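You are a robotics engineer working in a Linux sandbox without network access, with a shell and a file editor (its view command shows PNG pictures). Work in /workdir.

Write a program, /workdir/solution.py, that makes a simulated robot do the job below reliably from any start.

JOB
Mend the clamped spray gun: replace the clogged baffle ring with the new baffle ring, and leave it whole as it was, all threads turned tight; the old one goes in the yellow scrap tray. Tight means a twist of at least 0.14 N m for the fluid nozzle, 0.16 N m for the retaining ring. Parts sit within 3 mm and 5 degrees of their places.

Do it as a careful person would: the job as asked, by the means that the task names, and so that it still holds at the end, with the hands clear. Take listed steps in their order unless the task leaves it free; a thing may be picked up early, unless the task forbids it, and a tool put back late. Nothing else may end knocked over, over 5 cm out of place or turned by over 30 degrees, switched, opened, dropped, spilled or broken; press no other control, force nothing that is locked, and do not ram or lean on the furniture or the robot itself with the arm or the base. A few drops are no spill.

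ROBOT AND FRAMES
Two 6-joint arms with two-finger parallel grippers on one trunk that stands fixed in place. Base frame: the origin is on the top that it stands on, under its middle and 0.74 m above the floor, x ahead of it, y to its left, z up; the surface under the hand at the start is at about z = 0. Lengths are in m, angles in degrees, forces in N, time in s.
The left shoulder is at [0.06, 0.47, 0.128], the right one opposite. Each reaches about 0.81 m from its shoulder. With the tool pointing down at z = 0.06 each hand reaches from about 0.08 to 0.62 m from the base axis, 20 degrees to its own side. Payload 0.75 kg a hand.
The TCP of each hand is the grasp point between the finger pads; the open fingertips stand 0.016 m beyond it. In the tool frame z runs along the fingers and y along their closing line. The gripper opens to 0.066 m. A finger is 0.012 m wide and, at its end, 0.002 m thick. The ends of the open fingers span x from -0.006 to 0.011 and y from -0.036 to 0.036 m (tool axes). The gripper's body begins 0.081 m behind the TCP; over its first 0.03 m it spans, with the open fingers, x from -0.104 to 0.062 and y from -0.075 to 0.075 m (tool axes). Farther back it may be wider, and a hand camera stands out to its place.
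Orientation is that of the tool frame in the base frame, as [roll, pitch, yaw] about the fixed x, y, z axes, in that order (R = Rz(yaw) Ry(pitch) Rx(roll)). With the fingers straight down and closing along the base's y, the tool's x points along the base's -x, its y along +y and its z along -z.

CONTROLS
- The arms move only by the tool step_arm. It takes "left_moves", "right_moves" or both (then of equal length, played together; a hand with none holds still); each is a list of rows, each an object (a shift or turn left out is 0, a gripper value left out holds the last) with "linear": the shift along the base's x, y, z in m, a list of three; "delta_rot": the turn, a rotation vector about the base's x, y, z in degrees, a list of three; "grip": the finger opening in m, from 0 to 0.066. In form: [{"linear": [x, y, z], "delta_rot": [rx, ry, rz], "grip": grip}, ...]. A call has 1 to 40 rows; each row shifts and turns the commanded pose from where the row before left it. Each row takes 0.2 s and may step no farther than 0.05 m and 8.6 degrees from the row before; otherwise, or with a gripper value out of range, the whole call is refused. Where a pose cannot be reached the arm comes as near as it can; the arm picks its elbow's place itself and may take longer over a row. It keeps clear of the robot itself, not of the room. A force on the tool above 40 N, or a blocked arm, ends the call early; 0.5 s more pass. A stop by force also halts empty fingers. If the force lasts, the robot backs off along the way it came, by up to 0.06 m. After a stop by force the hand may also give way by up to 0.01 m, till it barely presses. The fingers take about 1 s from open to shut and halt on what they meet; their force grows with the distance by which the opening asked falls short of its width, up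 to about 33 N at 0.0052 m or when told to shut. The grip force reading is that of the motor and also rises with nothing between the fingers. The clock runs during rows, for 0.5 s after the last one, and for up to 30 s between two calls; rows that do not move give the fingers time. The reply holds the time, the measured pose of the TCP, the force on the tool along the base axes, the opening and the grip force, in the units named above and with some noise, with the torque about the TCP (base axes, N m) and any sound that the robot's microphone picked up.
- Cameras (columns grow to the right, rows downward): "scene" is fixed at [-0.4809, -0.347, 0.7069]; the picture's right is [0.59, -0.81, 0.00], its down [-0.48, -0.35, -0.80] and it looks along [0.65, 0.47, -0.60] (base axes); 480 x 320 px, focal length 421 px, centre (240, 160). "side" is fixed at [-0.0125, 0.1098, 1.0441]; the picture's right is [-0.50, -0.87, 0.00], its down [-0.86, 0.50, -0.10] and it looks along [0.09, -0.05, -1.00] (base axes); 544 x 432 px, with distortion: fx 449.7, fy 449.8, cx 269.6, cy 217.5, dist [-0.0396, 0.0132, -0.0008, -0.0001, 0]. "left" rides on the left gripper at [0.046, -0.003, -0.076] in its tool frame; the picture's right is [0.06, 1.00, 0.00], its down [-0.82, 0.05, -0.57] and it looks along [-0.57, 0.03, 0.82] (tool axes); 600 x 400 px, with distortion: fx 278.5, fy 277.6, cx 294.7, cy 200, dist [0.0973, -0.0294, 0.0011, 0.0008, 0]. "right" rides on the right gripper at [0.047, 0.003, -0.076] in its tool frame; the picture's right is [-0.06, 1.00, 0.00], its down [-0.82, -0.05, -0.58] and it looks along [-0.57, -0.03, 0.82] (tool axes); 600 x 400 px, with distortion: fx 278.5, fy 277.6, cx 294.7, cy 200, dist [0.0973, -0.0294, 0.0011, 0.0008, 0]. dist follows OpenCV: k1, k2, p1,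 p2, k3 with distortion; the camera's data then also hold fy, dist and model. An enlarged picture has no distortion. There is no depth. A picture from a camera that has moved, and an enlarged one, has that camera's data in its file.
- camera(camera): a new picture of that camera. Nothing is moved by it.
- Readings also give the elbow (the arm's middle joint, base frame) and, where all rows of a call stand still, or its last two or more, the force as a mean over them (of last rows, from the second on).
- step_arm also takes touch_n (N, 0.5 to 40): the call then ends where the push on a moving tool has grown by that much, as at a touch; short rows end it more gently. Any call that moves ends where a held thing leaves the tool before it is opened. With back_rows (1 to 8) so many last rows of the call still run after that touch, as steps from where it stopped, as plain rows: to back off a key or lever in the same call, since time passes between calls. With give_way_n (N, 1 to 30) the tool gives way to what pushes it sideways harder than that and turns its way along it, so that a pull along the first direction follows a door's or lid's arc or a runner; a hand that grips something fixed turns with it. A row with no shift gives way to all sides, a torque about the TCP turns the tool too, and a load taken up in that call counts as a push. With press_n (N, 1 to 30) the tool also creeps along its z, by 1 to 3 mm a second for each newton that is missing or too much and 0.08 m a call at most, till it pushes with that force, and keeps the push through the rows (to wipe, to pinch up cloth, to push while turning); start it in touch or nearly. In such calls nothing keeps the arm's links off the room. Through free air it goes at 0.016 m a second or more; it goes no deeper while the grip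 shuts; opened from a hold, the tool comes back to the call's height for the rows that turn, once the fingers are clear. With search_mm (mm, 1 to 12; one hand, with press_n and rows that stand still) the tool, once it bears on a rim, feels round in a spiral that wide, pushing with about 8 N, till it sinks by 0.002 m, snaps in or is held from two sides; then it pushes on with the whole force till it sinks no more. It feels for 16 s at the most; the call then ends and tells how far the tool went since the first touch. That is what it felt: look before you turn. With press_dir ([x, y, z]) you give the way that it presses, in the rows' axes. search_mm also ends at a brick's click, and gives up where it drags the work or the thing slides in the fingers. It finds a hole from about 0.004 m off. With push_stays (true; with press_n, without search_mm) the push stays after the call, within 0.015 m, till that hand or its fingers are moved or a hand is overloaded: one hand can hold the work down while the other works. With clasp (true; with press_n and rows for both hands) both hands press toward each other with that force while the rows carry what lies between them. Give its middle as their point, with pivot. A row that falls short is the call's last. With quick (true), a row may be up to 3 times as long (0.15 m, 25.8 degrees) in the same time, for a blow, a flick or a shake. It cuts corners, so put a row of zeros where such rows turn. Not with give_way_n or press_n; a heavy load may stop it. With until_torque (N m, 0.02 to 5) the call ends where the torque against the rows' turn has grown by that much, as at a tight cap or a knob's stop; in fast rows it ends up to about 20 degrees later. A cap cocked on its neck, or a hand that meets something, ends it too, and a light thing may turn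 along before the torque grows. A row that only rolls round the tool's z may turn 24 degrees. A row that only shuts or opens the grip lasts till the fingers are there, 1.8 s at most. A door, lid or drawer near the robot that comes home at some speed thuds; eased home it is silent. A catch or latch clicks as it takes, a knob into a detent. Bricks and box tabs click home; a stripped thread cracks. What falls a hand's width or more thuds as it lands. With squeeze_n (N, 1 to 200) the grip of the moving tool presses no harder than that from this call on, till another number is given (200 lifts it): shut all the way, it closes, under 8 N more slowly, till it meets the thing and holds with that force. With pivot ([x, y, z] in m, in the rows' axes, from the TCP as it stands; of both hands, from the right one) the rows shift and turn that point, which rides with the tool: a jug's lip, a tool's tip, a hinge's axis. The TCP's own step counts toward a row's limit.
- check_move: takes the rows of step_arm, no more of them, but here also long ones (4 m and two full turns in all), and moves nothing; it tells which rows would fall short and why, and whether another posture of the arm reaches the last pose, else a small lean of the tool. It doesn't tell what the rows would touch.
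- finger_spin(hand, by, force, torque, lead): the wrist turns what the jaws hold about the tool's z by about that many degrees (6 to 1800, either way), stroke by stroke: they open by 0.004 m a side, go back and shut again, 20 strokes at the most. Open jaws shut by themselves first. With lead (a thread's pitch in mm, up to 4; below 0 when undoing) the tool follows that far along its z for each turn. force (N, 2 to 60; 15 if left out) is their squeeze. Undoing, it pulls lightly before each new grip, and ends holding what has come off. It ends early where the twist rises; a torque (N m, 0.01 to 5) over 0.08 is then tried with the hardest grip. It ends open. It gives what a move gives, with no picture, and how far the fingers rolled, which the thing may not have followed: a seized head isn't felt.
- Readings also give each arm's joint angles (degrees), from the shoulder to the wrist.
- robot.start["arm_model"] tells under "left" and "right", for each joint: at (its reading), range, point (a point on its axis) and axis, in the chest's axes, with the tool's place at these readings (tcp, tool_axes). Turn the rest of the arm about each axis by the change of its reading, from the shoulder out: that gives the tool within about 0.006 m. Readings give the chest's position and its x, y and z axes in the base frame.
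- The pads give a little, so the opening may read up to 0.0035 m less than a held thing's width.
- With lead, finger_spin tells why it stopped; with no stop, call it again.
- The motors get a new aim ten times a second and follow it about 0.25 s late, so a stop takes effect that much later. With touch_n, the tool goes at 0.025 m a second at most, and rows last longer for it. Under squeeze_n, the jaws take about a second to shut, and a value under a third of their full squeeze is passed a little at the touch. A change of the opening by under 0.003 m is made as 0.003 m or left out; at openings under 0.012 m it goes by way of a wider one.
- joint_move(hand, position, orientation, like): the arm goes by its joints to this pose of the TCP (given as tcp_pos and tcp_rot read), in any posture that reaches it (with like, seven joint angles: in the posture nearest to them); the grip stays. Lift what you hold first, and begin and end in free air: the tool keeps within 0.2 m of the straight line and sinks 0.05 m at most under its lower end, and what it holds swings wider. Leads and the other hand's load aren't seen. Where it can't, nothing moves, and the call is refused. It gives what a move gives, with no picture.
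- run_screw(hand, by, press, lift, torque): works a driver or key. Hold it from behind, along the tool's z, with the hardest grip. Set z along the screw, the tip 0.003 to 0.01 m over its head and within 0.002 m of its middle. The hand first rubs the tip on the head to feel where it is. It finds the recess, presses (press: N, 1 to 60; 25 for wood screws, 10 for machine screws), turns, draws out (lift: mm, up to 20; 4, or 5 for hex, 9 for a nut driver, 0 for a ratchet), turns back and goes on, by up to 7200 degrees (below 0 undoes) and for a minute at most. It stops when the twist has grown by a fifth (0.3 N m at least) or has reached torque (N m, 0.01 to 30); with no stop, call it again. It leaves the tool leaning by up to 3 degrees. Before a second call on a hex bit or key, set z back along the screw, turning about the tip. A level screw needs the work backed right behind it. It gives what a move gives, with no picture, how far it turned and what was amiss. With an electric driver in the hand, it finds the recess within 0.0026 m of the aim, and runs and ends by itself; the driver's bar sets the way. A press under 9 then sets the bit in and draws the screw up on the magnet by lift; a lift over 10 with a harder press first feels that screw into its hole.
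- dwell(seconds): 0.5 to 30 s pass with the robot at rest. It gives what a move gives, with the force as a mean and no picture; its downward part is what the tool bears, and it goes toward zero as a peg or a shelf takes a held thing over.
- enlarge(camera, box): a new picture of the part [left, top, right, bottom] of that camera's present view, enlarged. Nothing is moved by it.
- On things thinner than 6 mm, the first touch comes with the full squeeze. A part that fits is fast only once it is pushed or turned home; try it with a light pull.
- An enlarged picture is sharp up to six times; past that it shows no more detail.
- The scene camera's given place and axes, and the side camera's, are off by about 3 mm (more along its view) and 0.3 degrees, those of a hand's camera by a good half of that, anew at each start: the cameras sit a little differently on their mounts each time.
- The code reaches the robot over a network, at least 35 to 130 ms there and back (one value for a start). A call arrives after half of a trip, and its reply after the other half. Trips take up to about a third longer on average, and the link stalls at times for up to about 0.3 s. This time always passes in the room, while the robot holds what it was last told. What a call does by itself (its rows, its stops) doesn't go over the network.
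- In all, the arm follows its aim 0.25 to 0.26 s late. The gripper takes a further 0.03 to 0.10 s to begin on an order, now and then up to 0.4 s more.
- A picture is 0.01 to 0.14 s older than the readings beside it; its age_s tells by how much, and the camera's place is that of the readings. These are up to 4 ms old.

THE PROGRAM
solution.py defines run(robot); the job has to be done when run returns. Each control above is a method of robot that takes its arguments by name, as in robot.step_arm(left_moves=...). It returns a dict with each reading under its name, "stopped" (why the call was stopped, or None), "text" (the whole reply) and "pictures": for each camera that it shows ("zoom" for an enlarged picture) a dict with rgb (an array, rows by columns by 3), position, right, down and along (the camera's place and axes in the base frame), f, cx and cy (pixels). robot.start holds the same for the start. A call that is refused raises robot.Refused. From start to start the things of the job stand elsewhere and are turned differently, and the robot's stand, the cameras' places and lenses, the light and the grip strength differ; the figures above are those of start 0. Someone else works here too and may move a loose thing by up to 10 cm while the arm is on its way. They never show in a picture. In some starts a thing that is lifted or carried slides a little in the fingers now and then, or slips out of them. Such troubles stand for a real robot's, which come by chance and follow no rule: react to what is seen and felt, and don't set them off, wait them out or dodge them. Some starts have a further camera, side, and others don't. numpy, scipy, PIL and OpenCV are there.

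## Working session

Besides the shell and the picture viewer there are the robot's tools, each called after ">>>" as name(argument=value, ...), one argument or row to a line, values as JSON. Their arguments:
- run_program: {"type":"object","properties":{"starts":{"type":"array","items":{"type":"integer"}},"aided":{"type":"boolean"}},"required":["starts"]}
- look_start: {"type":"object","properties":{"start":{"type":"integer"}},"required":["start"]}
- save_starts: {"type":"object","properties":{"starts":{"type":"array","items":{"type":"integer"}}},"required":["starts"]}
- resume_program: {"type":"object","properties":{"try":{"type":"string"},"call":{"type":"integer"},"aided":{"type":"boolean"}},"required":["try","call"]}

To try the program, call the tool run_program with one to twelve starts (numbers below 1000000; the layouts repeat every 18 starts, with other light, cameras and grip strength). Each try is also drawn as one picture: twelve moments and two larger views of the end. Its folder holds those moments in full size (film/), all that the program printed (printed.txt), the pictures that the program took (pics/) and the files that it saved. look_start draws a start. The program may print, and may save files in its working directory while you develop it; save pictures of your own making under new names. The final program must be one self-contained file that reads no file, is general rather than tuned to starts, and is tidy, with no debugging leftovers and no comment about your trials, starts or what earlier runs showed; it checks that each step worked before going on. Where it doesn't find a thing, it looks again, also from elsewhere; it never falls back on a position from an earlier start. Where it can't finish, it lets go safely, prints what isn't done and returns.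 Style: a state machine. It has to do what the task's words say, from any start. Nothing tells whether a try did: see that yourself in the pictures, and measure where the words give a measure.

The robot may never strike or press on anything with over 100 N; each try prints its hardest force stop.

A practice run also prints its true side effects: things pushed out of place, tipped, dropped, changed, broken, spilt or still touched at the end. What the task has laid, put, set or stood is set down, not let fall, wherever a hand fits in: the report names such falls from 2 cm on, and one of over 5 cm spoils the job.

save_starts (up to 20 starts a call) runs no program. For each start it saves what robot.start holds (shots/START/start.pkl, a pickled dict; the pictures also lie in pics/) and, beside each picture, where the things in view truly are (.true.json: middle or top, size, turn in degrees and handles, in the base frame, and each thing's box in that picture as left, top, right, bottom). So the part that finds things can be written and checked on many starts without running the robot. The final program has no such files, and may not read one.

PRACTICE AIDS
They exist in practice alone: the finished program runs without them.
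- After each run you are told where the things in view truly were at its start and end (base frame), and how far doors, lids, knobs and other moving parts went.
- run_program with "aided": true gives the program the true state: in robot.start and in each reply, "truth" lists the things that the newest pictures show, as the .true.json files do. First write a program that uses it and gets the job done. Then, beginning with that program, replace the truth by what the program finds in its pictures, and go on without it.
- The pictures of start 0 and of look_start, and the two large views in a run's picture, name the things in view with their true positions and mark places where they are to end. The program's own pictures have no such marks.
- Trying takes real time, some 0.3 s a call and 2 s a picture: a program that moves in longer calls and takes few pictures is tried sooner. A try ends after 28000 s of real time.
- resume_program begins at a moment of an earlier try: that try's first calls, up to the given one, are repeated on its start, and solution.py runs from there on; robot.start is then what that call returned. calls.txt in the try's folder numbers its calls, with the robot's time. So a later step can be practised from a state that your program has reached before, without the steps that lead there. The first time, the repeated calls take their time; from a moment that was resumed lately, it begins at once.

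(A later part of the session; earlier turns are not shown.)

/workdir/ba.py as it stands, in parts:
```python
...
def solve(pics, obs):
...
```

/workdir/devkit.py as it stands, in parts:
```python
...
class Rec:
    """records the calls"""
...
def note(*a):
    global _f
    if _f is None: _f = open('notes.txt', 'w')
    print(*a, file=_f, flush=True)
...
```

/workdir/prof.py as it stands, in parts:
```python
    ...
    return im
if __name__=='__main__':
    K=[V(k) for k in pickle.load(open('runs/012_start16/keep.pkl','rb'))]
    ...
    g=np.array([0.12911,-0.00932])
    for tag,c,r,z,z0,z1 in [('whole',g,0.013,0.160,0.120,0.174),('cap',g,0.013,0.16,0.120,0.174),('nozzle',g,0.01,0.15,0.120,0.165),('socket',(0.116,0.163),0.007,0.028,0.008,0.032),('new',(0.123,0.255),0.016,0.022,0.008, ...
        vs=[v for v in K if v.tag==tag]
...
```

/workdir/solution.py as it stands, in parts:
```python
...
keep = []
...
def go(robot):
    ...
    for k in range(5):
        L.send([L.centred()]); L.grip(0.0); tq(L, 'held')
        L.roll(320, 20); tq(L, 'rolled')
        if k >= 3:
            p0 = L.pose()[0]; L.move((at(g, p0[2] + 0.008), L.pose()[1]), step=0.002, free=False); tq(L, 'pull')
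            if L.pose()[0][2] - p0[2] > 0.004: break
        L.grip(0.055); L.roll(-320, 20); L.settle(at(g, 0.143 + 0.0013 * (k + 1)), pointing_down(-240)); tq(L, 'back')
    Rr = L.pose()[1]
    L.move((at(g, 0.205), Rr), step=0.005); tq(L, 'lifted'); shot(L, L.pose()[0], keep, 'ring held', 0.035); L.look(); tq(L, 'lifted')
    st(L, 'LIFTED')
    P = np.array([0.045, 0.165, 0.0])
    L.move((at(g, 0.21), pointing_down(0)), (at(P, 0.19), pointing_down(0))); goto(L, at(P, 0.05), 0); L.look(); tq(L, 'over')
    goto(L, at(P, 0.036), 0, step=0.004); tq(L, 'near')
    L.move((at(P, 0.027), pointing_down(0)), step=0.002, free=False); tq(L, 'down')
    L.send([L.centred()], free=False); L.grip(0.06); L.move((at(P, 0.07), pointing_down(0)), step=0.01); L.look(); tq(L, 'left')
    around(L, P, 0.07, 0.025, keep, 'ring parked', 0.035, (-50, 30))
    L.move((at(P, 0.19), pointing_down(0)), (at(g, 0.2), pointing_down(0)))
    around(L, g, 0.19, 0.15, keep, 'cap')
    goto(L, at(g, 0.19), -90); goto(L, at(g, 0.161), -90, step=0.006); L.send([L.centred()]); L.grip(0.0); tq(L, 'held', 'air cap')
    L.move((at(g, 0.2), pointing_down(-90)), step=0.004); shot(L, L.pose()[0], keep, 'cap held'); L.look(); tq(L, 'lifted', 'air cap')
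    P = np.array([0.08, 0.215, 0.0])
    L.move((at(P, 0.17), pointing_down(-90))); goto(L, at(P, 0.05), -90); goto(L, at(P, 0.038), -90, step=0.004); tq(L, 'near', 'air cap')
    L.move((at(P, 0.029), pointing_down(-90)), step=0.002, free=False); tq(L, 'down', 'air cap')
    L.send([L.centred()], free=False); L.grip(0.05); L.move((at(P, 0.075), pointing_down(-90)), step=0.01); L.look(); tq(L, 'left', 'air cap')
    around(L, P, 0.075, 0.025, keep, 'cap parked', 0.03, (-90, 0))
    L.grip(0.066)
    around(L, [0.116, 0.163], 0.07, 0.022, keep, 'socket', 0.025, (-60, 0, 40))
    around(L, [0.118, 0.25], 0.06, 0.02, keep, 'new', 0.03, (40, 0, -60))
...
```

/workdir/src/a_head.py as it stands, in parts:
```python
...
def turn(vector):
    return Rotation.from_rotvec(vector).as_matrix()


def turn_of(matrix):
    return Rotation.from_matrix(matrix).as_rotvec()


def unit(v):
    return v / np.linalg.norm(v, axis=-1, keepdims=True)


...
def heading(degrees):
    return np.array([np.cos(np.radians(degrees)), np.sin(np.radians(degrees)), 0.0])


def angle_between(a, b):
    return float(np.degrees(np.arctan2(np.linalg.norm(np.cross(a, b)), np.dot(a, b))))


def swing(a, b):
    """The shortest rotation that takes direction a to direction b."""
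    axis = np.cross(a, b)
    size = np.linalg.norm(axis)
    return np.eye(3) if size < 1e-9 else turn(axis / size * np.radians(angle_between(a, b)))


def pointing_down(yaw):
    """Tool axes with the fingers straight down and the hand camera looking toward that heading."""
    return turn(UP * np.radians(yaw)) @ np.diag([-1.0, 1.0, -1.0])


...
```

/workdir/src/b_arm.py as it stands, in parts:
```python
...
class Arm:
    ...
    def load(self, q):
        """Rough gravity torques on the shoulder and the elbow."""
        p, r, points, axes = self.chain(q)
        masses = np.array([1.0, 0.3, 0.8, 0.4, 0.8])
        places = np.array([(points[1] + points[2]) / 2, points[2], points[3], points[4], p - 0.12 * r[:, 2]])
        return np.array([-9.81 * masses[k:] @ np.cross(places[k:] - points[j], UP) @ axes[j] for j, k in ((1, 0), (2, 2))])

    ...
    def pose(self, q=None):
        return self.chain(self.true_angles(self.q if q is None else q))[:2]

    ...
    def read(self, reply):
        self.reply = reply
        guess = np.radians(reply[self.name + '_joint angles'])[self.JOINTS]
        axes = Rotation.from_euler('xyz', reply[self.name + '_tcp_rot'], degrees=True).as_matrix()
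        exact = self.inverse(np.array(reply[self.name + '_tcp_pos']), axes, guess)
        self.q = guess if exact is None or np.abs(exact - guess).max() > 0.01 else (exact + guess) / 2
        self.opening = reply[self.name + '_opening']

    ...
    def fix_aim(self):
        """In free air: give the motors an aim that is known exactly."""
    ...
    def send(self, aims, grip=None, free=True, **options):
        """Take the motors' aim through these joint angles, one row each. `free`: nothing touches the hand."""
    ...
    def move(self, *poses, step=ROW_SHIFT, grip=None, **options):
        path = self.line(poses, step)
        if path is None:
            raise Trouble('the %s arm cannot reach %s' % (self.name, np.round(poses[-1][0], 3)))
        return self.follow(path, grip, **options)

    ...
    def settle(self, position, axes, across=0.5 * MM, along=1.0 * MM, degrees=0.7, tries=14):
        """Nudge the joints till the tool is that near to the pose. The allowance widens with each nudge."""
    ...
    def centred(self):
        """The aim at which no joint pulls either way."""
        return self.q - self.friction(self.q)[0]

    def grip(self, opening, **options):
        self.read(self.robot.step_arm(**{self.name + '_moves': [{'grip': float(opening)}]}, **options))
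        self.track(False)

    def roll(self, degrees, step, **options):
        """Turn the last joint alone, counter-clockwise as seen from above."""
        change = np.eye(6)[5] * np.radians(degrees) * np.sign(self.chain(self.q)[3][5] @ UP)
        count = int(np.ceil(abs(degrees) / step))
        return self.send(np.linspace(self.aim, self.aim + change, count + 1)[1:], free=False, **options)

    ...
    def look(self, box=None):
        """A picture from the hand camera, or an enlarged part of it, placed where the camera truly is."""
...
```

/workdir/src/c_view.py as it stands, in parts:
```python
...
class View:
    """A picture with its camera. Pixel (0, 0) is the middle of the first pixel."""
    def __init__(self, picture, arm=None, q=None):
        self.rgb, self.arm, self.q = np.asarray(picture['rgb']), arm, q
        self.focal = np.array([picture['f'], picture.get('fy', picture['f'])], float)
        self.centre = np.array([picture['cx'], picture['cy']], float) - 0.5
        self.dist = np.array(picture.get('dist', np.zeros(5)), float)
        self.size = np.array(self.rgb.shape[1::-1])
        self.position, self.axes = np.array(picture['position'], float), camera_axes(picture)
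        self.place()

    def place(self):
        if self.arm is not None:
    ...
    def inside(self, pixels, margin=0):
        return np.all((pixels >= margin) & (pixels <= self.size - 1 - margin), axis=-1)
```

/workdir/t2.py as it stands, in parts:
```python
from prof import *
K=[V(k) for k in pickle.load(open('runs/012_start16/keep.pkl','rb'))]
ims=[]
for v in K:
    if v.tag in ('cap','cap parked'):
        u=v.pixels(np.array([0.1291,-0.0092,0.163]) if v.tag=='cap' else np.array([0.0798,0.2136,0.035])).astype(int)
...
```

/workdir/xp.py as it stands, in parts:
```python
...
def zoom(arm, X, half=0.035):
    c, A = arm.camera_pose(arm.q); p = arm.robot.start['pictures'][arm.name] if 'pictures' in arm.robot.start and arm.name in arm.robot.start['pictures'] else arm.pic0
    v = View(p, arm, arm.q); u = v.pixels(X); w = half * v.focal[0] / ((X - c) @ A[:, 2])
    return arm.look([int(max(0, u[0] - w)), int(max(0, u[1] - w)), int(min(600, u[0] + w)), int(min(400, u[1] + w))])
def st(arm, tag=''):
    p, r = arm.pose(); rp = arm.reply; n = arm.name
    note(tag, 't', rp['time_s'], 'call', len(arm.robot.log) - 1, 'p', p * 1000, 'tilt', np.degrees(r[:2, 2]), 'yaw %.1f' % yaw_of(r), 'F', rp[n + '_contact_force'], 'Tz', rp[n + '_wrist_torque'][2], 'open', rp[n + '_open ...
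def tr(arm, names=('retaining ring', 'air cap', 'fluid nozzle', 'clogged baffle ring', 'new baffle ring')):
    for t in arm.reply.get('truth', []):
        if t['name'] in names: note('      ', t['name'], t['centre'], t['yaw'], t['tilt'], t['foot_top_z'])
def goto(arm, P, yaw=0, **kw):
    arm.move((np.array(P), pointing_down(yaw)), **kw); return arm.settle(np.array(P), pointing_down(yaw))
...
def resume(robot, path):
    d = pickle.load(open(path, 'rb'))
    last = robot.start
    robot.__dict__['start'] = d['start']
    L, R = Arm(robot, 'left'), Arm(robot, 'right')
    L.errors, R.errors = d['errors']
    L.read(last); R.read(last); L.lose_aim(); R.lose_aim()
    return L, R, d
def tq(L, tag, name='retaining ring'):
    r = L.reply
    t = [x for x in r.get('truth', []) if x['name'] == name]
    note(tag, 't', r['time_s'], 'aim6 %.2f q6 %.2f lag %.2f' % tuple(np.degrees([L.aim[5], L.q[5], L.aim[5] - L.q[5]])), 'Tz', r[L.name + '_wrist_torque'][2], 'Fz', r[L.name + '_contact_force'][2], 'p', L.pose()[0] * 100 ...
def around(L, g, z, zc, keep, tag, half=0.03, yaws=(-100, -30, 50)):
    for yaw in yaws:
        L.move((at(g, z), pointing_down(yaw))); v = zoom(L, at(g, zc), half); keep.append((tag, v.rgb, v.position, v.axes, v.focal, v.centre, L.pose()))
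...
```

View /workdir/view/a.png

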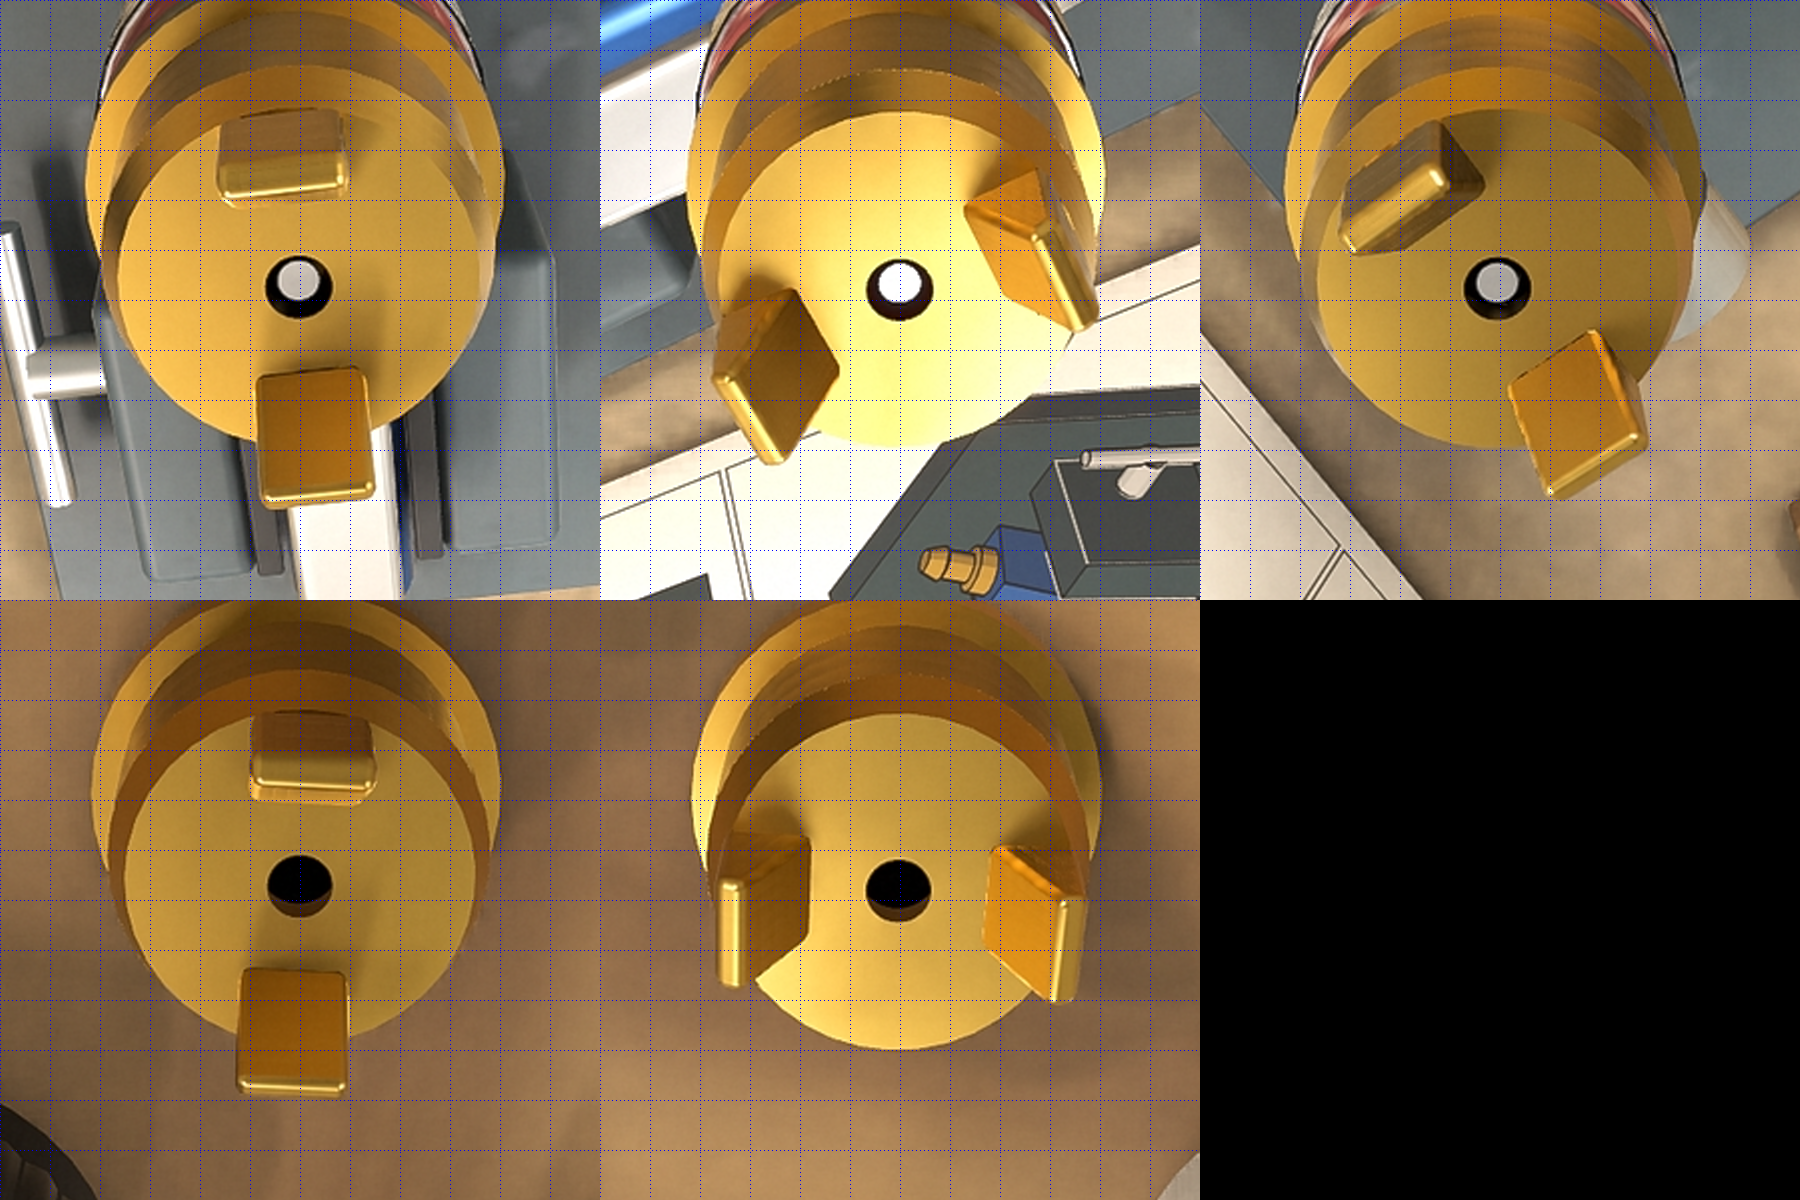

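```bash
cd /workdir; cat > src/e_fit.py <<'EOF'


# ---------------------------------------------------------------- round parts in pictures

def circle(radius, height, count, middle=(0.0, 0.0)):
    """Points on a level circle, each followed by its tangent."""
    a = np.linspace(0, 2 * np.pi, count, endpoint=False)
    return np.c_[middle[0] + radius * np.cos(a), middle[1] + radius * np.sin(a), np.full(count, height),
                 -np.sin(a), np.cos(a), np.zeros(count)]


def segment(a, b, count=8):
    """Points on a straight edge, each followed by its tangent."""
    return np.c_[np.linspace(a, b, count + 2)[1:-1], np.tile(unit(np.subtract(b, a, dtype=float)), (count, 1))]


class Shape:
    """A round thing, in mm from the middle of its foot.

    `rims` (radius, height) are its sharp circles, the first two of them on its upper side; `body` (inner and outer
    radius, lower and upper height) is what may hide them; `face` (radius, height) is a circle on which it shows its
    `paint`; `marks` are the edges that tell its turn, and they repeat after `period` degrees.
    """

    def __init__(self, name, rims, body, face, paint, marks=(), period=360):
        self.name, self.paint, self.period = name, paint, period
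        self.rims, self.body = np.array(rims) * MM, np.array(body) * MM
        self.face = circle(face[0] * MM, face[1] * MM, 24)[:, :3]
        self.outline = np.vstack([circle(r, z, int(24 + 4 * r / MM)) for r, z in self.rims])
        self.marks = np.vstack([np.zeros((0, 6)), *marks]) * np.r_[[MM] * 3, [1] * 3]
        self.radius, self.height = self.body[:, 1].max(), self.body[:, 3].max()

    def visible(self, points, eye):
        """Which of these points the thing itself does not hide from an eye, all in the thing's own axes."""
        steps = points[:, None] + unit(eye - points)[:, None] * np.arange(1, 45)[:, None] * MM
        r, z = np.hypot(steps[..., 0], steps[..., 1])[..., None], steps[..., 2:]
        inner, outer, low, high = self.body.T
        return ~np.any((r > inner + 0.2 * MM) & (r < outer - 0.2 * MM) & (z > low) & (z < high - 0.2 * MM), axis=(1, 2))


class Sighting:
    """Where a shape stands: its foot, its axes, and the share of its edges that the pictures bear out."""

    def __init__(self, shape, foot, axes=np.eye(3), support=0.0):
        self.shape, self.foot, self.axes, self.support = shape, np.array(foot, float), axes, support

    @property
    def yaw(self):
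        level = swing(self.axes[:, 2], UP) @ self.axes[:, 0]
        return float(np.degrees(np.arctan2(level[1], level[0])))

    @property
    def tilt(self):
        return angle_between(self.axes[:, 2], UP)

    def world(self, points):
        return self.foot + points @ self.axes.T

    def edges(self, view, local):
        """The edge points that this view shows, with their pixels and the normals there."""
        local = local[self.shape.visible(local[:, :3], (view.position - self.foot) @ self.axes)]
        pixels = view.pixels(self.world(local[:, :3]))
        along = view.pixels(self.world(local[:, :3] + 0.1 * MM * local[:, 3:])) - pixels
        shown = view.inside(pixels, 3) & np.any(along != 0, axis=1)
        return local[shown, :3], pixels[shown], unit(along[shown])[:, ::-1] * [1, -1]

    def colour(self, views):
        """The median colour of its face, or None where no view shows it."""
        found = []
        for view in views:
            face = self.shape.face[self.shape.visible(self.shape.face, (view.position - self.foot) @ self.axes)]
            pixels = view.pixels(self.world(face))
            found += [view.rgb[int(round(v)), int(round(u))] for u, v in pixels[view.inside(pixels)]]
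        return np.median(found, axis=0) if found else None

    def painted(self, views):
        colour = self.colour(views)
        return colour is not None and bool(self.shape.paint(colour))


def sample(image, pixels):
    maps = pixels.reshape(-1, pixels.shape[-2], 2).astype(np.float32)
    return cv2.remap(image, maps, None, cv2.INTER_LINEAR).reshape(pixels.shape[:-1] + image.shape[2:])


def edge_strength(view, pixels, normals):
    """How clearly an edge with that normal runs through each pixel, from 0 to 1."""
    gx, gy = (sample(g, pixels) for g in view.gradients())
    across = np.linalg.norm(gx * normals[..., :1] + gy * normals[..., 1:], axis=-1)
    along = np.linalg.norm(gy * normals[..., :1] - gx * normals[..., 1:], axis=-1)
    clear = np.maximum(across - 2 * along, 0)
    return clear / (clear + 4)


def rim_map(shape, views, foot, reach, cell):
    """For a grid of places round this foot: how well the shape's upper rims would fit there."""
    margin = int(shape.radius / cell) + 2
    steps = np.arange(-int(reach / cell) - margin, int(reach / cell) + margin + 1) * cell
    grid = np.stack(np.meshgrid(steps, steps, [0.0]), -1)[:, :, 0] + foot
    total, weight = 0.0, 1e-9
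    for radius, height in shape.rims[:2]:
        y, x = np.mgrid[-margin:margin + 1, -margin:margin + 1]
        band = np.exp(-(np.hypot(x, y) - radius / cell) ** 2)
        kernel = band / band.sum() * np.exp(2j * np.arctan2(y, x))
        for view in views:
            pixels = view.pixels(grid + height * UP)
            blur = max(0.6, 0.5 * cell * view.focal[0] / np.linalg.norm(view.position - foot))
            level = sample(cv2.GaussianBlur(view.tones(), (0, 0), blur), pixels)
            slope = (cv2.Sobel(level, -1, 1, 0) + 1j * cv2.Sobel(level, -1, 0, 1)) / 8
            field = np.sum(slope ** 2, axis=-1)
            field *= view.inside(pixels, 3) / (np.abs(field) + 0.02)
            share = np.sqrt(radius)
            total = total + share * (cv2.filter2D(field.real, -1, kernel.real) + cv2.filter2D(field.imag, -1, kernel.imag))
            weight = weight + share * (0.25 + 0.75 * cv2.filter2D(view.inside(pixels, 3).astype(float), -1, np.abs(kernel)))
    inner = (slice(margin, -margin),) * 2
    return grid[inner], (total / weight)[inner]


def candidates(shape, views, foot, reach, cell, count):
    """The likeliest places of an upright shape on the level of this foot."""
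    grid, score = rim_map(shape, views, foot, reach, cell)
    peaks = score == cv2.dilate(score, np.ones((5, 5)))
    return [Sighting(shape, place) for place in grid[peaks][np.argsort(-score[peaks])[:count]]]


def refine(guess, views, windows, spread, lean):
    """Draw a shape onto the edges in the pictures, which are sought within windows (mm) that narrow.

    `spread` (m, along the guess's axis) and `lean` (degrees) say how far the guess may be out; it is free sideways.
    """
    shape, fit = guess.shape, Sighting(guess.shape, guess.foot, guess.axes)
    firm = 1 / np.r_[0.05, 0.05, spread, np.radians([lean, lean, 20])]
    for window in windows:
        rows, gaps, weights = [], [], []
        for view in views:
            points, pixels, normals = fit.edges(view, shape.outline)
            if len(points) == 0:
                continue
            scale = view.focal[0] / np.linalg.norm(view.position - fit.foot)
            half = max(window * MM * scale, 1.5)
            offsets = np.linspace(-half, half, 25)
            strength = edge_strength(view, pixels[:, None] + normals[:, None] * offsets[:, None], normals[:, None])
            summit = np.pad((strength[:, 1:-1] >= strength[:, :-2]) & (strength[:, 1:-1] >= strength[:, 2:]), ((0, 0), (1, 1)))
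            liking = strength * summit * np.exp(-0.7 * (offsets / half) ** 2)
            best = liking.argmax(1)
            arms = (fit.world(points) - fit.foot)[:, None]
            nudges = np.concatenate([guess.axes.T + 0 * arms, np.cross(guess.axes.T, arms)], 1)
            shifts = view.pixels(fit.foot + arms + 1e-5 * nudges) - pixels[:, None]
            rows.append(np.sum(shifts * normals[:, None], -1) / 1e-5 / half)
            gaps.append(offsets[best] / half)
            weights.append((strength * summit)[np.arange(len(best)), best])
        if not rows:
            return fit
        rows, gaps, weights = np.vstack(rows), np.concatenate(gaps), np.concatenate(weights)
        strayed = np.r_[(fit.foot - guess.foot) @ guess.axes, turn_of(fit.axes @ guess.axes.T) @ guess.axes]
        step = np.zeros(6)
        for width in (1.0, 0.5, 0.3, 0.3):
            trust = weights / (1 + ((gaps - rows @ step) / width) ** 2) ** 2
            step = np.linalg.solve(rows.T * trust @ rows + np.diag(firm ** 2), rows.T * trust @ gaps - firm ** 2 * strayed)
        fit.foot, fit.axes = fit.foot + guess.axes @ step[:3], turn(guess.axes @ step[3:]) @ fit.axes
        fit.support = float(np.mean((weights > 0.3) & (np.abs(gaps - rows @ step) < 0.6)))
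    return fit


def find_turn(fit, views):
    """Turn a sighting about its own axis till its marks lie on edges."""
    def score(degrees):
        turned = Sighting(fit.shape, fit.foot, fit.axes @ turn(UP * np.radians(degrees)))
        found = [(view, *turned.edges(view, fit.shape.marks)[1:]) for view in views]
        return sum(edge_strength(view, pixels, normals).sum() for view, pixels, normals in found if len(pixels))

    angles = np.arange(0, fit.shape.period, 1.0)
    scores = np.array([score(a) for a in angles])
    best = np.argmax(sum(np.roll(scores, k) * w for k, w in ((-2, 1), (-1, 2), (0, 3), (1, 2), (2, 1))))
    near = np.arange(-2, 3)
    lift = scores[(best + near) % len(angles)] - np.median(scores)
    lift = np.maximum(lift, 1e-6) ** 2
    fit.axes = fit.axes @ turn(UP * np.radians(angles[best] + lift @ near / lift.sum()))
    return fit
EOF
python3 - <<'EOF'
s=open('/workdir/src/c_view.py').read()
s=s.replace("""        self.place()

    def place(self):""","""        self.slope_images = None
        self.place()

    def place(self):""")
s+='''
    def tones(self):
        """The colours on a scale on which grain is about as strong in the dark as in the light."""
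        return np.sqrt(self.rgb.astype(np.float32) + 5)

    def gradients(self):
        """The slopes of the tones to the right and downward, as multiples of what grain gives."""
        if self.slope_images is None:
            smooth = cv2.GaussianBlur(self.tones(), (0, 0), 1.0)
            gx, gy = cv2.Sobel(smooth, -1, 1, 0), cv2.Sobel(smooth, -1, 0, 1)
            grain = max(np.percentile(np.sqrt(np.sum(gx ** 2 + gy ** 2, axis=-1)), 30), 0.15)
            self.slope_images = gx / np.float32(grain), gy / np.float32(grain)
        return self.slope_images
'''
open('/workdir/src/c_view.py','w').write(s)
EOF
cat > src/f_parts.py <<'EOF'


# ---------------------------------------------------------------- the things of the job

def tints(colour):
    """Brightness, and green and blue as shares of red."""
    colour = np.asarray(colour, float) + 2
    return colour.max(-1), colour[..., 1] / colour[..., 0], colour[..., 2] / colour[..., 0]


def is_black(colour):
    bright, green, blue = tints(colour)
    return (bright < 125) & (green > 0.7) & (blue > 0.6)


def is_pale(colour):
    bright, green, blue = tints(colour)
    return (bright > 120) & (green > 0.82) & (blue > 0.68)


def is_yellow(colour):
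    bright, green, blue = tints(colour)
    return (bright > 80) & (green > 0.66) & (blue < 0.56 * green)


def is_red(colour):
    return tints(colour)[1] < 0.68


def is_any(colour):
    return tints(colour)[0] > 0


HOLES = [circle(1.4, 10, 12, 12.5 * heading(45 * k)) for k in range(8)]
HORNS = [segment(np.multiply(a, [side, 1, 1]), np.multiply(b, [side, 1, 1])) for side in (-1, 1) for a, b in (
    ((6.2, -3.7, 21), (6.2, 3.7, 21)), ((6.2, -3.7, 21), (10, -3.7, 30.5)), ((6.2, 3.7, 21), (10, 3.7, 30.5)),
    ((11, -3.7, 31), (11, 3.7, 31)))]

RETAINER = Shape('retaining ring', [(14.6, 24), (21.4, 24)], [(14.6, 21.4, 0, 24)], (18, 24), is_black)
CAP = Shape('air cap', [(12.5, 21), (2.3, 21), (14.1, 17.3), (16.2, 3.8)],
            [(0, 12.5, 0, 21), (0, 14.1, 0, 17.3), (0, 16.2, 0, 3.8)], (4.5, 21), is_yellow, HORNS, 180)
NOZZLE = Shape('fluid nozzle', [(10.15, 25.2), (7.0, 25.2), (1.4, 35.2)],
               [(0, 4.3, 0, 15), (0, 10.15, 15, 25.2), (0, 5.5, 25, 28), (0, 3.8, 28, 31), (0, 1.4, 31, 35.2)], (8.6, 25.2), is_pale)
NEW_BAFFLE = Shape('new baffle ring', [(16, 10), (7.05, 9.3), (16, 0.3)], [(7.05, 16, 0, 10)], (9.5, 10), is_pale, HOLES, 45)
OLD_BAFFLE = Shape('clogged baffle ring', [(16, 10), (7.05, 9.3)], [(7.05, 16, 0, 10)], (14.5, 10), is_red, HOLES, 45)
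SOCKET = Shape('socket', [(7.65, 16.3), (4.6, 15.5), (7.65, 0.1)], [(4.6, 7.65, 0, 16.3)], (6.5, 16.3), is_black)
EOF
cat > t3.py <<'EOF'
from xp import *
import time
def mk(k):
    tag,rgb,pos,ax,f,c,tool=k
    v=View(dict(rgb=rgb,f=f[0],fy=f[1],cx=c[0]+.5,cy=c[1]+.5,position=pos,right=ax[:,0],down=ax[:,1],along=ax[:,2])); v.tag=tag; v.tool=tool; return v
def draw(v,s):
    im=v.rgb.copy()
    for L,col in ((s.shape.outline,(0,255,0)),(s.shape.marks,(255,0,255))):
        if len(L):
            for u in s.edges(v,L)[1]: cv2.circle(im,(int(round(u[0])),int(round(u[1]))),1,col,-1)
    return im
def desc(s): return '%s foot %s tilt %s yaw %.1f sup %.2f'%(s.shape.name,s.foot*1000,np.degrees(s.axes[:2,2]),s.yaw,s.support)
if __name__=='__main__':
    K=[mk(k) for k in pickle.load(open('runs/012_start16/keep.pkl','rb'))]
    ims=[]
    for tag,shape,foot in [('whole',RETAINER,(.131,-.007,.124)),('whole',CAP,(.131,-.007,.140)),('cap',CAP,(.131,-.007,.140)),('nozzle',NOZZLE,(.131,-.007,.125)),('socket',SOCKET,(.116,.163,.012)),('new',NEW_BAFFLE,(.12,.25,.012)),('ring parked',RETAINER,(.045,.165,.012)),('cap parked',CAP,(.08,.215,.012))]:
        vs=[v for v in K if v.tag==tag]
        for sub in [vs]+[[v] for v in vs]:
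            t=time.time()
            cs=candidates(shape,sub,np.array(foot),0.012,0.0005,3)
            fs=[refine(c,sub,(1.2,0.8,0.5,0.3,0.2,0.2),0.005,5) for c in cs]
            s=max(fs,key=lambda s:s.support)
            if len(shape.marks): find_turn(s,sub)
            print(tag,len(sub),desc(s),[round(f.support,2) for f in fs],s.colour(sub),s.painted(sub),'%.2fs'%(time.time()-t))
            if len(sub)>1: ims.append(draw(sub[0],s))
    for tag,shape,dz in [('ring held',RETAINER,0.019),('cap held',CAP,0.022)]:
        v=[v for v in K if v.tag==tag][0]; p,r=v.tool
        cs=candidates(shape,[v],p-dz*UP,0.008,0.0005,3)
        s=max([refine(c,[v],(1.2,0.8,0.5,0.3,0.2,0.2),0.005,5) for c in cs],key=lambda s:s.support)
        if len(shape.marks): find_turn(s,[v])
        print(tag,desc(s),'in tool',(s.foot-p)@r*1000,np.degrees(s.axes[:,2]@r)[:2]); ims.append(draw(v,s))
    ims=[cv2.resize(i,(600,396)) for i in ims]; ims+=[ims[0]*0]*2
    cv2.imwrite('view/a.png',np.vstack([np.hstack(ims[k:k+3]) for k in range(0,12,3)])[...,::-1])
EOF
python3 t3.py
```

```text
whole 3 retaining ring foot [128.99  -9.36 123.93] tilt [-0.14  0.19] yaw 0.0 sup 0.47 [0.47, 0.15, 0.13] [83.  78.  68.5] True 0.18s
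whole 1 retaining ring foot [128.81  -9.53 123.52] tilt [0.05 0.38] yaw -0.0 sup 0.56 [0.56, 0.27, 0.25] [84.5 77.5 64.5] True 0.04s
whole 1 retaining ring foot [129.23  -9.31 123.72] tilt [-0.61 -0.11] yaw -0.0 sup 0.63 [0.63, 0.26, 0.23] [83.5 78.  74. ] True 0.04s
whole 1 retaining ring foot [129.44  -9.03 123.68] tilt [-0.25 -0.2 ] yaw -0.0 sup 0.60 [0.6, 0.26, 0.21] [80.  76.  60.5] True 0.04s
whole 3 air cap foot [129.    -9.45 140.09] tilt [-0.31  0.63] yaw 89.9 sup 0.45 [0.45, 0.14, 0.13] [189. 147.  61.] True 0.28s
whole 1 air cap foot [128.9   -9.56 139.73] tilt [-0.2   0.66] yaw 90.1 sup 0.61 [0.61, 0.21, 0.14] [188.5 144.   58. ] True 0.09s
whole 1 air cap foot [129.04  -9.43 139.96] tilt [-0.22  0.37] yaw 90.0 sup 0.60 [0.6, 0.21, 0.16] [255.  238.  123.5] True 0.09s
whole 1 air cap foot [129.57  -9.24 139.78] tilt [-0.65  0.3 ] yaw 91.0 sup 0.60 [0.6, 0.18, 0.12] [174.  133.5  53.5] True 0.09s
cap 3 air cap foot [129.34  -9.26 139.98] tilt [-0.25 -0.22] yaw 89.9 sup 0.57 [0.57, 0.14, 0.1] [207. 158.  64.] True 0.32s
cap 1 air cap foot [128.98  -9.22 139.52] tilt [ 0.02 -0.13] yaw 90.0 sup 0.77 [0.77, 0.21, 0.19] [207. 159.  65.] True 0.10s
cap 1 air cap foot [129.33  -9.3  139.82] tilt [-0.18 -0.22] yaw 90.1 sup 0.74 [0.74, 0.19, 0.17] [255.  251.  140.5] False 0.09s
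cap 1 air cap foot [129.41  -9.19 139.81] tilt [-0.14 -0.23] yaw 89.0 sup 0.76 [0.76, 0.23, 0.18] [160.5 122.   48. ] True 0.09s
nozzle 3 fluid nozzle foot [129.19  -9.31 124.98] tilt [-0.02  0.23] yaw -0.0 sup 0.63 [0.63, 0.15, 0.16] [217.  208.5 201. ] True 0.12s
nozzle 1 fluid nozzle foot [128.81  -9.15 124.71] tilt [0.1  0.06] yaw -0.0 sup 0.86 [0.86, 0.21, 0.23] [223.5 212.5 201.5] True 0.03s
nozzle 1 fluid nozzle foot [129.2   -9.28 124.95] tilt [-0.04  0.15] yaw -0.0 sup 0.79 [0.79, 0.16, 0.19] [240.  237.5 235. ] True 0.03s
nozzle 1 fluid nozzle foot [129.27  -9.18 124.83] tilt [-0.07  0.1 ] yaw -0.0 sup 0.89 [0.89, 0.21, 0.17] [156.5 152.5 146.5] True 0.03s
socket 3 socket foot [110.69 162.2   12.06] tilt [-0.03 -0.13] yaw -0.0 sup 0.72 [0.72, 0.08, 0.08] [79. 76. 74.] True 0.12s
socket 1 socket foot [110.59 162.3   12.53] tilt [-0.13  0.18] yaw -0.0 sup 0.98 [0.98, 0.26, 0.07] [88.5 84.5 83. ] True 0.03s
socket 1 socket foot [110.74 162.16  12.07] tilt [-0.19 -0.13] yaw 0.0 sup 0.98 [0.98, 0.19, 0.08] [75. 73. 70.] True 0.03s
socket 1 socket foot [110.86 162.27  12.32] tilt [-0.13 -0.21] yaw -0.0 sup 0.99 [0.99, 0.2, 0.1] [77.5 75.  73. ] True 0.03s
new 3 new baffle ring foot [122.45 255.61  11.79] tilt [0.03 0.1 ] yaw 25.4 sup 0.89 [0.89, 0.13, 0.14] [247.  237.  219.5] True 0.17s
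new 1 new baffle ring foot [122.51 255.55  11.86] tilt [0.03 0.13] yaw 25.5 sup 0.97 [0.97, 0.13, 0.1] [247.  236.5 218. ] True 0.05s
new 1 new baffle ring foot [122.35 255.58  11.98] tilt [0.19 0.18] yaw 25.4 sup 0.99 [0.99, 0.13, 0.13] [250.  240.5 223. ] True 0.05s
new 1 new baffle ring foot [122.21 255.76  12.06] tilt [ 0.29 -0.15] yaw 25.5 sup 0.96 [0.96, 0.15, 0.12] [243.5 234.5 217. ] True 0.05s
ring parked 2 retaining ring foot [ 44.7  164.66  11.41] tilt [-0.25  0.07] yaw 0.0 sup 0.86 [0.86, 0.15, 0.13] [71.5 69.  65.5] True 0.10s
ring parked 1 retaining ring foot [ 44.54 164.62  11.4 ] tilt [-0.    0.23] yaw 0.0 sup 0.93 [0.93, 0.23, 0.16] [76. 73. 70.] True 0.04s
ring parked 1 retaining ring foot [ 44.69 164.68  11.46] tilt [-0.08 -0.04] yaw 0.0 sup 0.85 [0.85, 0.21, 0.16] [69.5 67.  64. ] True 0.04s
cap parked 2 air cap foot [ 79.68 213.8   11.67] tilt [-0.01  0.03] yaw 90.0 sup 0.52 [0.52, 0.12, 0.11] [185.  141.5  58. ] True 0.21s
cap parked 1 air cap foot [ 79.68 213.81  11.7 ] tilt [-0.02  0.03] yaw 90.9 sup 0.81 [0.81, 0.14, 0.16] [164. 125.  49.] True 0.10s
cap parked 1 air cap foot [ 79.99 213.46  11.75] tilt [-0.08 -0.06] yaw 91.0 sup 0.77 [0.77, 0.21, 0.18] [213.  167.5  71. ] True 0.09s
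ring held retaining ring foot [129.28  -7.37 185.32] tilt [-0.2  -0.34] yaw 0.0 sup 0.80 in tool [-0.36  0.1  19.53] [0.2  0.27]
cap held air cap foot [128.97  -9.44 177.38] tilt [-0.47  0.44] yaw 89.1 sup 0.75 in tool [ 0.16 -0.27 22.7 ] [ 0.14 -0.32]
```

View /workdir/view/a.png

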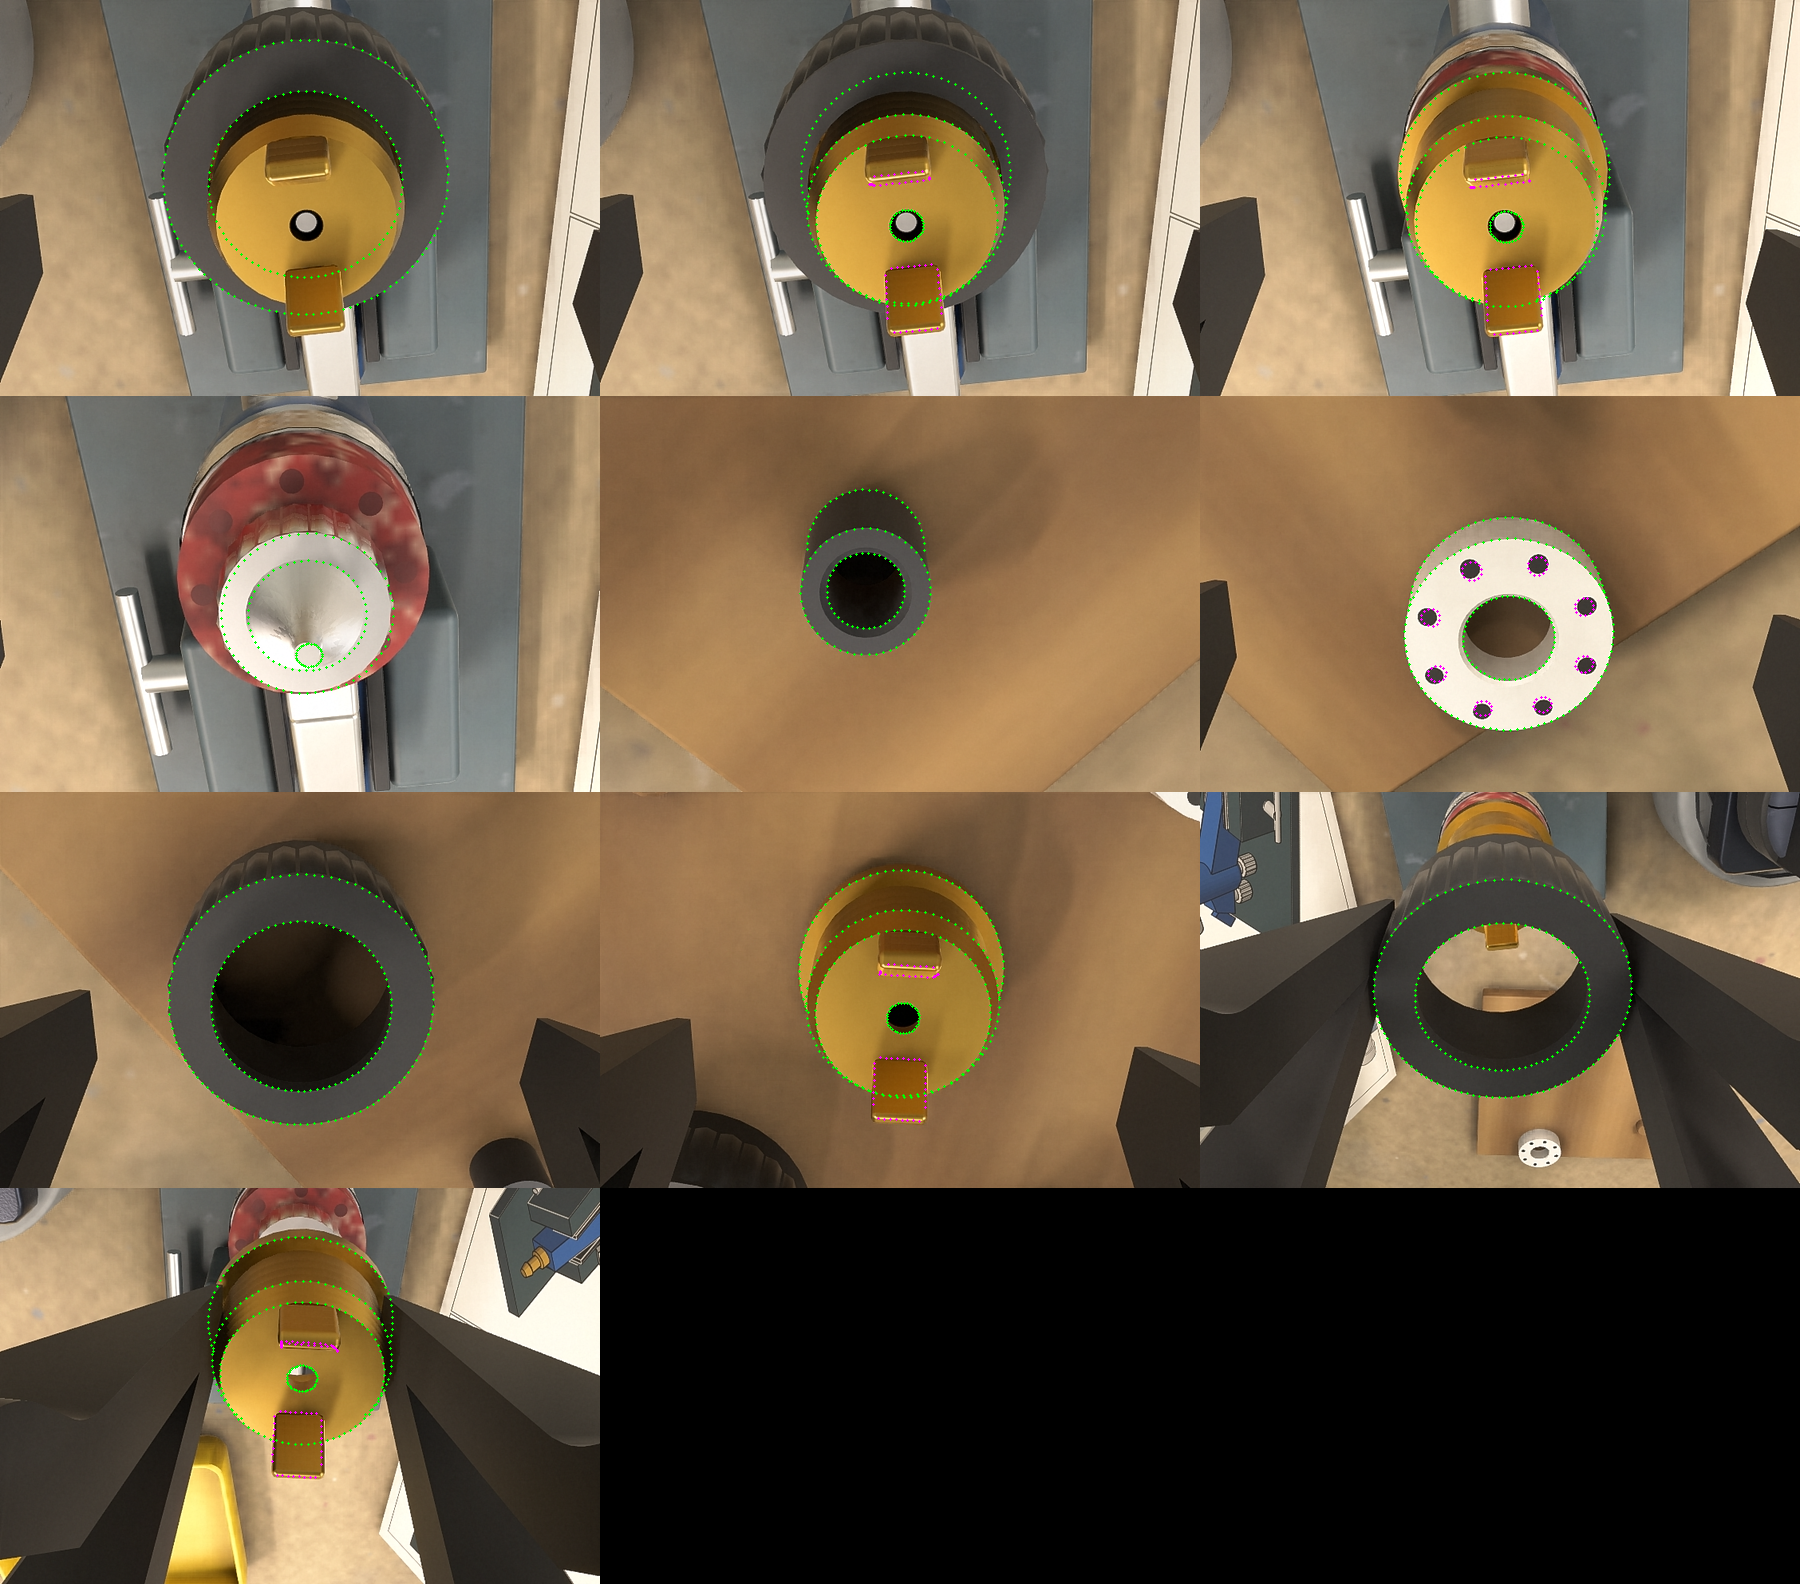

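```bash
cd /workdir; cat >> xp.py <<'EOF'
def desc(s): return '%s foot %s tilt %s yaw %.1f sup %.2f'%(s.shape.name,s.foot*1000,np.degrees(s.axes[:2,2]),s.yaw,s.support)
def sight(arm, shape, foot, keep=None, reach=0.01):
    v = zoom(arm, foot + 0.7 * shape.height * UP, shape.radius + 0.014)
    if keep is not None: keep.append((shape.name, v.rgb, v.position, v.axes, v.focal, v.centre, arm.pose()))
    s = max([refine(c, [v], (1.2, 0.8, 0.5, 0.3, 0.2, 0.2), 0.005, 5) for c in candidates(shape, [v], np.array(foot), reach, 0.0005, 3)], key=lambda s: s.support)
    if len(shape.marks): find_turn(s, [v])
    p, r = arm.pose(); note('   sight', desc(s), 'in tool', (s.foot - p) @ r * 1000)
    return s
STIFF = []
def logged(arm):
    old = arm.track
    def track(free):
        old(free); r = arm.reply
        STIFF.append((arm.name, arm.aim.copy(), arm.q.copy(), r[arm.name + '_contact_force'], r[arm.name + '_wrist_torque'], free, arm.aim_known))
    arm.track = track
EOF
cat > solution.py <<'EOF'
import sys; sys.path.insert(0, '/workdir')
from xp import *
keep = []
def run(robot):
    robot = Rec(robot)
    try: go(robot)
    finally: pickle.dump(keep, open('keep.pkl', 'wb')); pickle.dump(STIFF, open('stiff.pkl', 'wb'))
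def go(robot):
    L, R, d = resume(robot, '/workdir/state16.pkl'); g = np.array([0.1292, -0.0093, 0]); N = 'fluid nozzle'
    logged(L); logged(R)
    L.move((at(g, 0.185), pointing_down(0)), step=0.01); L.fix_aim(); R.fix_aim(); st(L, 'sync')
    L.move((at(g, 0.185), pointing_down(-120)), grip=0.034); goto(L, at(g, 0.18), -240); goto(L, at(g, 0.1585), -240, step=0.006); L.look()
    for k in range(8):
        L.send([L.centred()]); L.grip(0.0); tq(L, 'held', N)
        if k == 0:
            for _ in range(4): L.roll(5, 5); tq(L, 'bit', N)
            L.roll(300, 20)
        else: L.roll(320, 20)
        tq(L, 'rolled', N); s = sight(L, NOZZLE, at(g, 0.125 + 0.001 * k), keep); L.look()
        p0 = L.pose()[0]; L.move((at(g, p0[2] + 0.006), L.pose()[1]), step=0.002, free=False); tq(L, 'pull', N)
        if L.pose()[0][2] - p0[2] > 0.0035: break
        L.send([L.centred()], free=False); L.grip(0.034); L.roll(-320, 20)
        s = sight(L, NOZZLE, at(g, 0.125 + 0.001 * k), keep)
        L.settle(at(g, s.foot[2] + 0.0335), pointing_down(-240)); tq(L, 'back', N)
    Rr = L.pose()[1]
    L.move((at(g, 0.195), Rr), step=0.004); tq(L, 'lifted', N); L.look()
    p, r = L.pose(); s = sight(L, NOZZLE, p - 0.0335 * UP, keep); off = (s.foot - p) @ r
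    st(L, 'LIFTED')
    P = np.array([0.1107, 0.1622, 0.0]); A = pointing_down(0)
    L.move((at(g, 0.2), A), (at(P, 0.18), A)); goto(L, at(P, 0.085), 0); L.look()
    p, r = L.pose(); s = sight(L, NOZZLE, p - 0.0335 * UP, keep); off = (s.foot - p) @ r
    sight(L, SOCKET, at(P, 0.012), keep)
    goto(L, at(P, 0.031) - A @ off, 0, step=0.004); tq(L, 'near', N)
    for z in (0.026, 0.022, 0.018, 0.015, 0.0125, 0.011):
        L.move((at(P, z) - A @ off, A), step=0.002, free=False); tq(L, 'down', N); st(L)
    L.send([L.centred()], free=False); L.grip(0.04); L.move((at(P, 0.075), A), step=0.01); L.look(); tq(L, 'left', N)
    sight(L, NOZZLE, at(P, 0.013), keep); st(L, 'SOCKETED')
    L.move((at(P, 0.2), A), (np.array([0.2, 0.27, 0.26]), A), grip=0.066)
    R.move((np.array([0.15, -0.15, 0.24]), A), (at(g, 0.2), A))
    for yaw in (-30, 60, 0):
        R.move((at(g, 0.18), pointing_down(yaw))); s = sight(R, OLD_BAFFLE, at(g, 0.13), keep)
    h = s.foot; R.look(); R.grip(0.046)
    goto(R, at(h, 0.165), 0); goto(R, at(h, h[2] + 0.019), 0, step=0.005); R.send([R.centred()]); R.grip(0.0); tq(R, 'held', 'clogged baffle ring')
    for z in (0.003, 0.006, 0.01, 0.02):
        R.move((at(h, h[2] + 0.019 + z), A), step=0.002, free=False); tq(R, 'up', 'clogged baffle ring')
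    R.move((at(h, 0.19), A), step=0.01); p, r = R.pose(); s = sight(R, OLD_BAFFLE, p - 0.019 * UP, keep); R.look(); off = (s.foot - p) @ r
    T = np.array([0.035, -0.237, 0])
    R.move((np.array([0.14, -0.16, 0.19]), A), (at(T, 0.12), A)); R.look(); goto(R, at(T, 0.01) - A @ off, 0, step=0.01); st(R, 'tray')
    R.move((at(T, 0.003) - A @ off, A), step=0.002, free=False); st(R, 'down'); R.send([R.centred()], free=False); R.grip(0.046)
    R.move((at(T, 0.12), A), step=0.01); R.look(); R.move((np.array([0.2, -0.3, 0.28]), A), grip=0.066); tr(R); st(R, 'SCRAPPED')
    L.move((at(g, 0.2), A))
    around(L, g, 0.175, 0.13, keep, 'bare', 0.025); L.look(); tr(L); st(L, 'END')
EOF
```

```text
(no output)
```

>>> resume_program(
  try="012_start16",
  call=211,
  aided=true,
)

```text
start 16: the program ran to its end; ended at 464 s after 150 calls; force stops 0; side effects: none; picture: runs/013_start16/film.png
truly, at the start (base frame, m): new baffle ring middle [0.123, 0.255, 0.017], turned -20.0 degrees; air cap middle [0.129, -0.01, 0.155], turned -90.0 degrees; retaining ring middle [0.129, -0.01, 0.136], turned -90.0 degrees; scrap top [0.035, -0.237, 0.004], turned -82.0 degrees; spray gun leaflet middle [0.306, -0.036, 0.133], turned -93.0 degrees; clamped spray gun middle [0.129, -0.04, 0.068], turned -90.0 degrees; gun parts board middle [0.077, 0.203, 0.014], turned -99.0 degrees; yellow scrap tray middle [0.035, -0.237, 0.015], turned -82.0 degrees
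truly, at the end (base frame, m): new baffle ring middle [0.123, 0.255, 0.017], turned -20.0 degrees; air cap middle [0.08, 0.213, 0.028], turned -90.0 degrees; fluid nozzle middle [0.111, 0.163, 0.031], turned 28.0 degrees; retaining ring middle [0.045, 0.165, 0.024], turned 27.0 degrees; scrap top [0.035, -0.236, 0.004], turned -82.0 degrees; clamped spray gun middle [0.129, -0.04, 0.068], turned -90.0 degrees; spray gun leaflet middle [0.306, -0.036, 0.133], turned -93.0 degrees; gun parts board middle [0.077, 0.203, 0.014], turned -99.0 degrees; yellow scrap tray middle [0.035, -0.236, 0.015], turned -82.0 degrees
```

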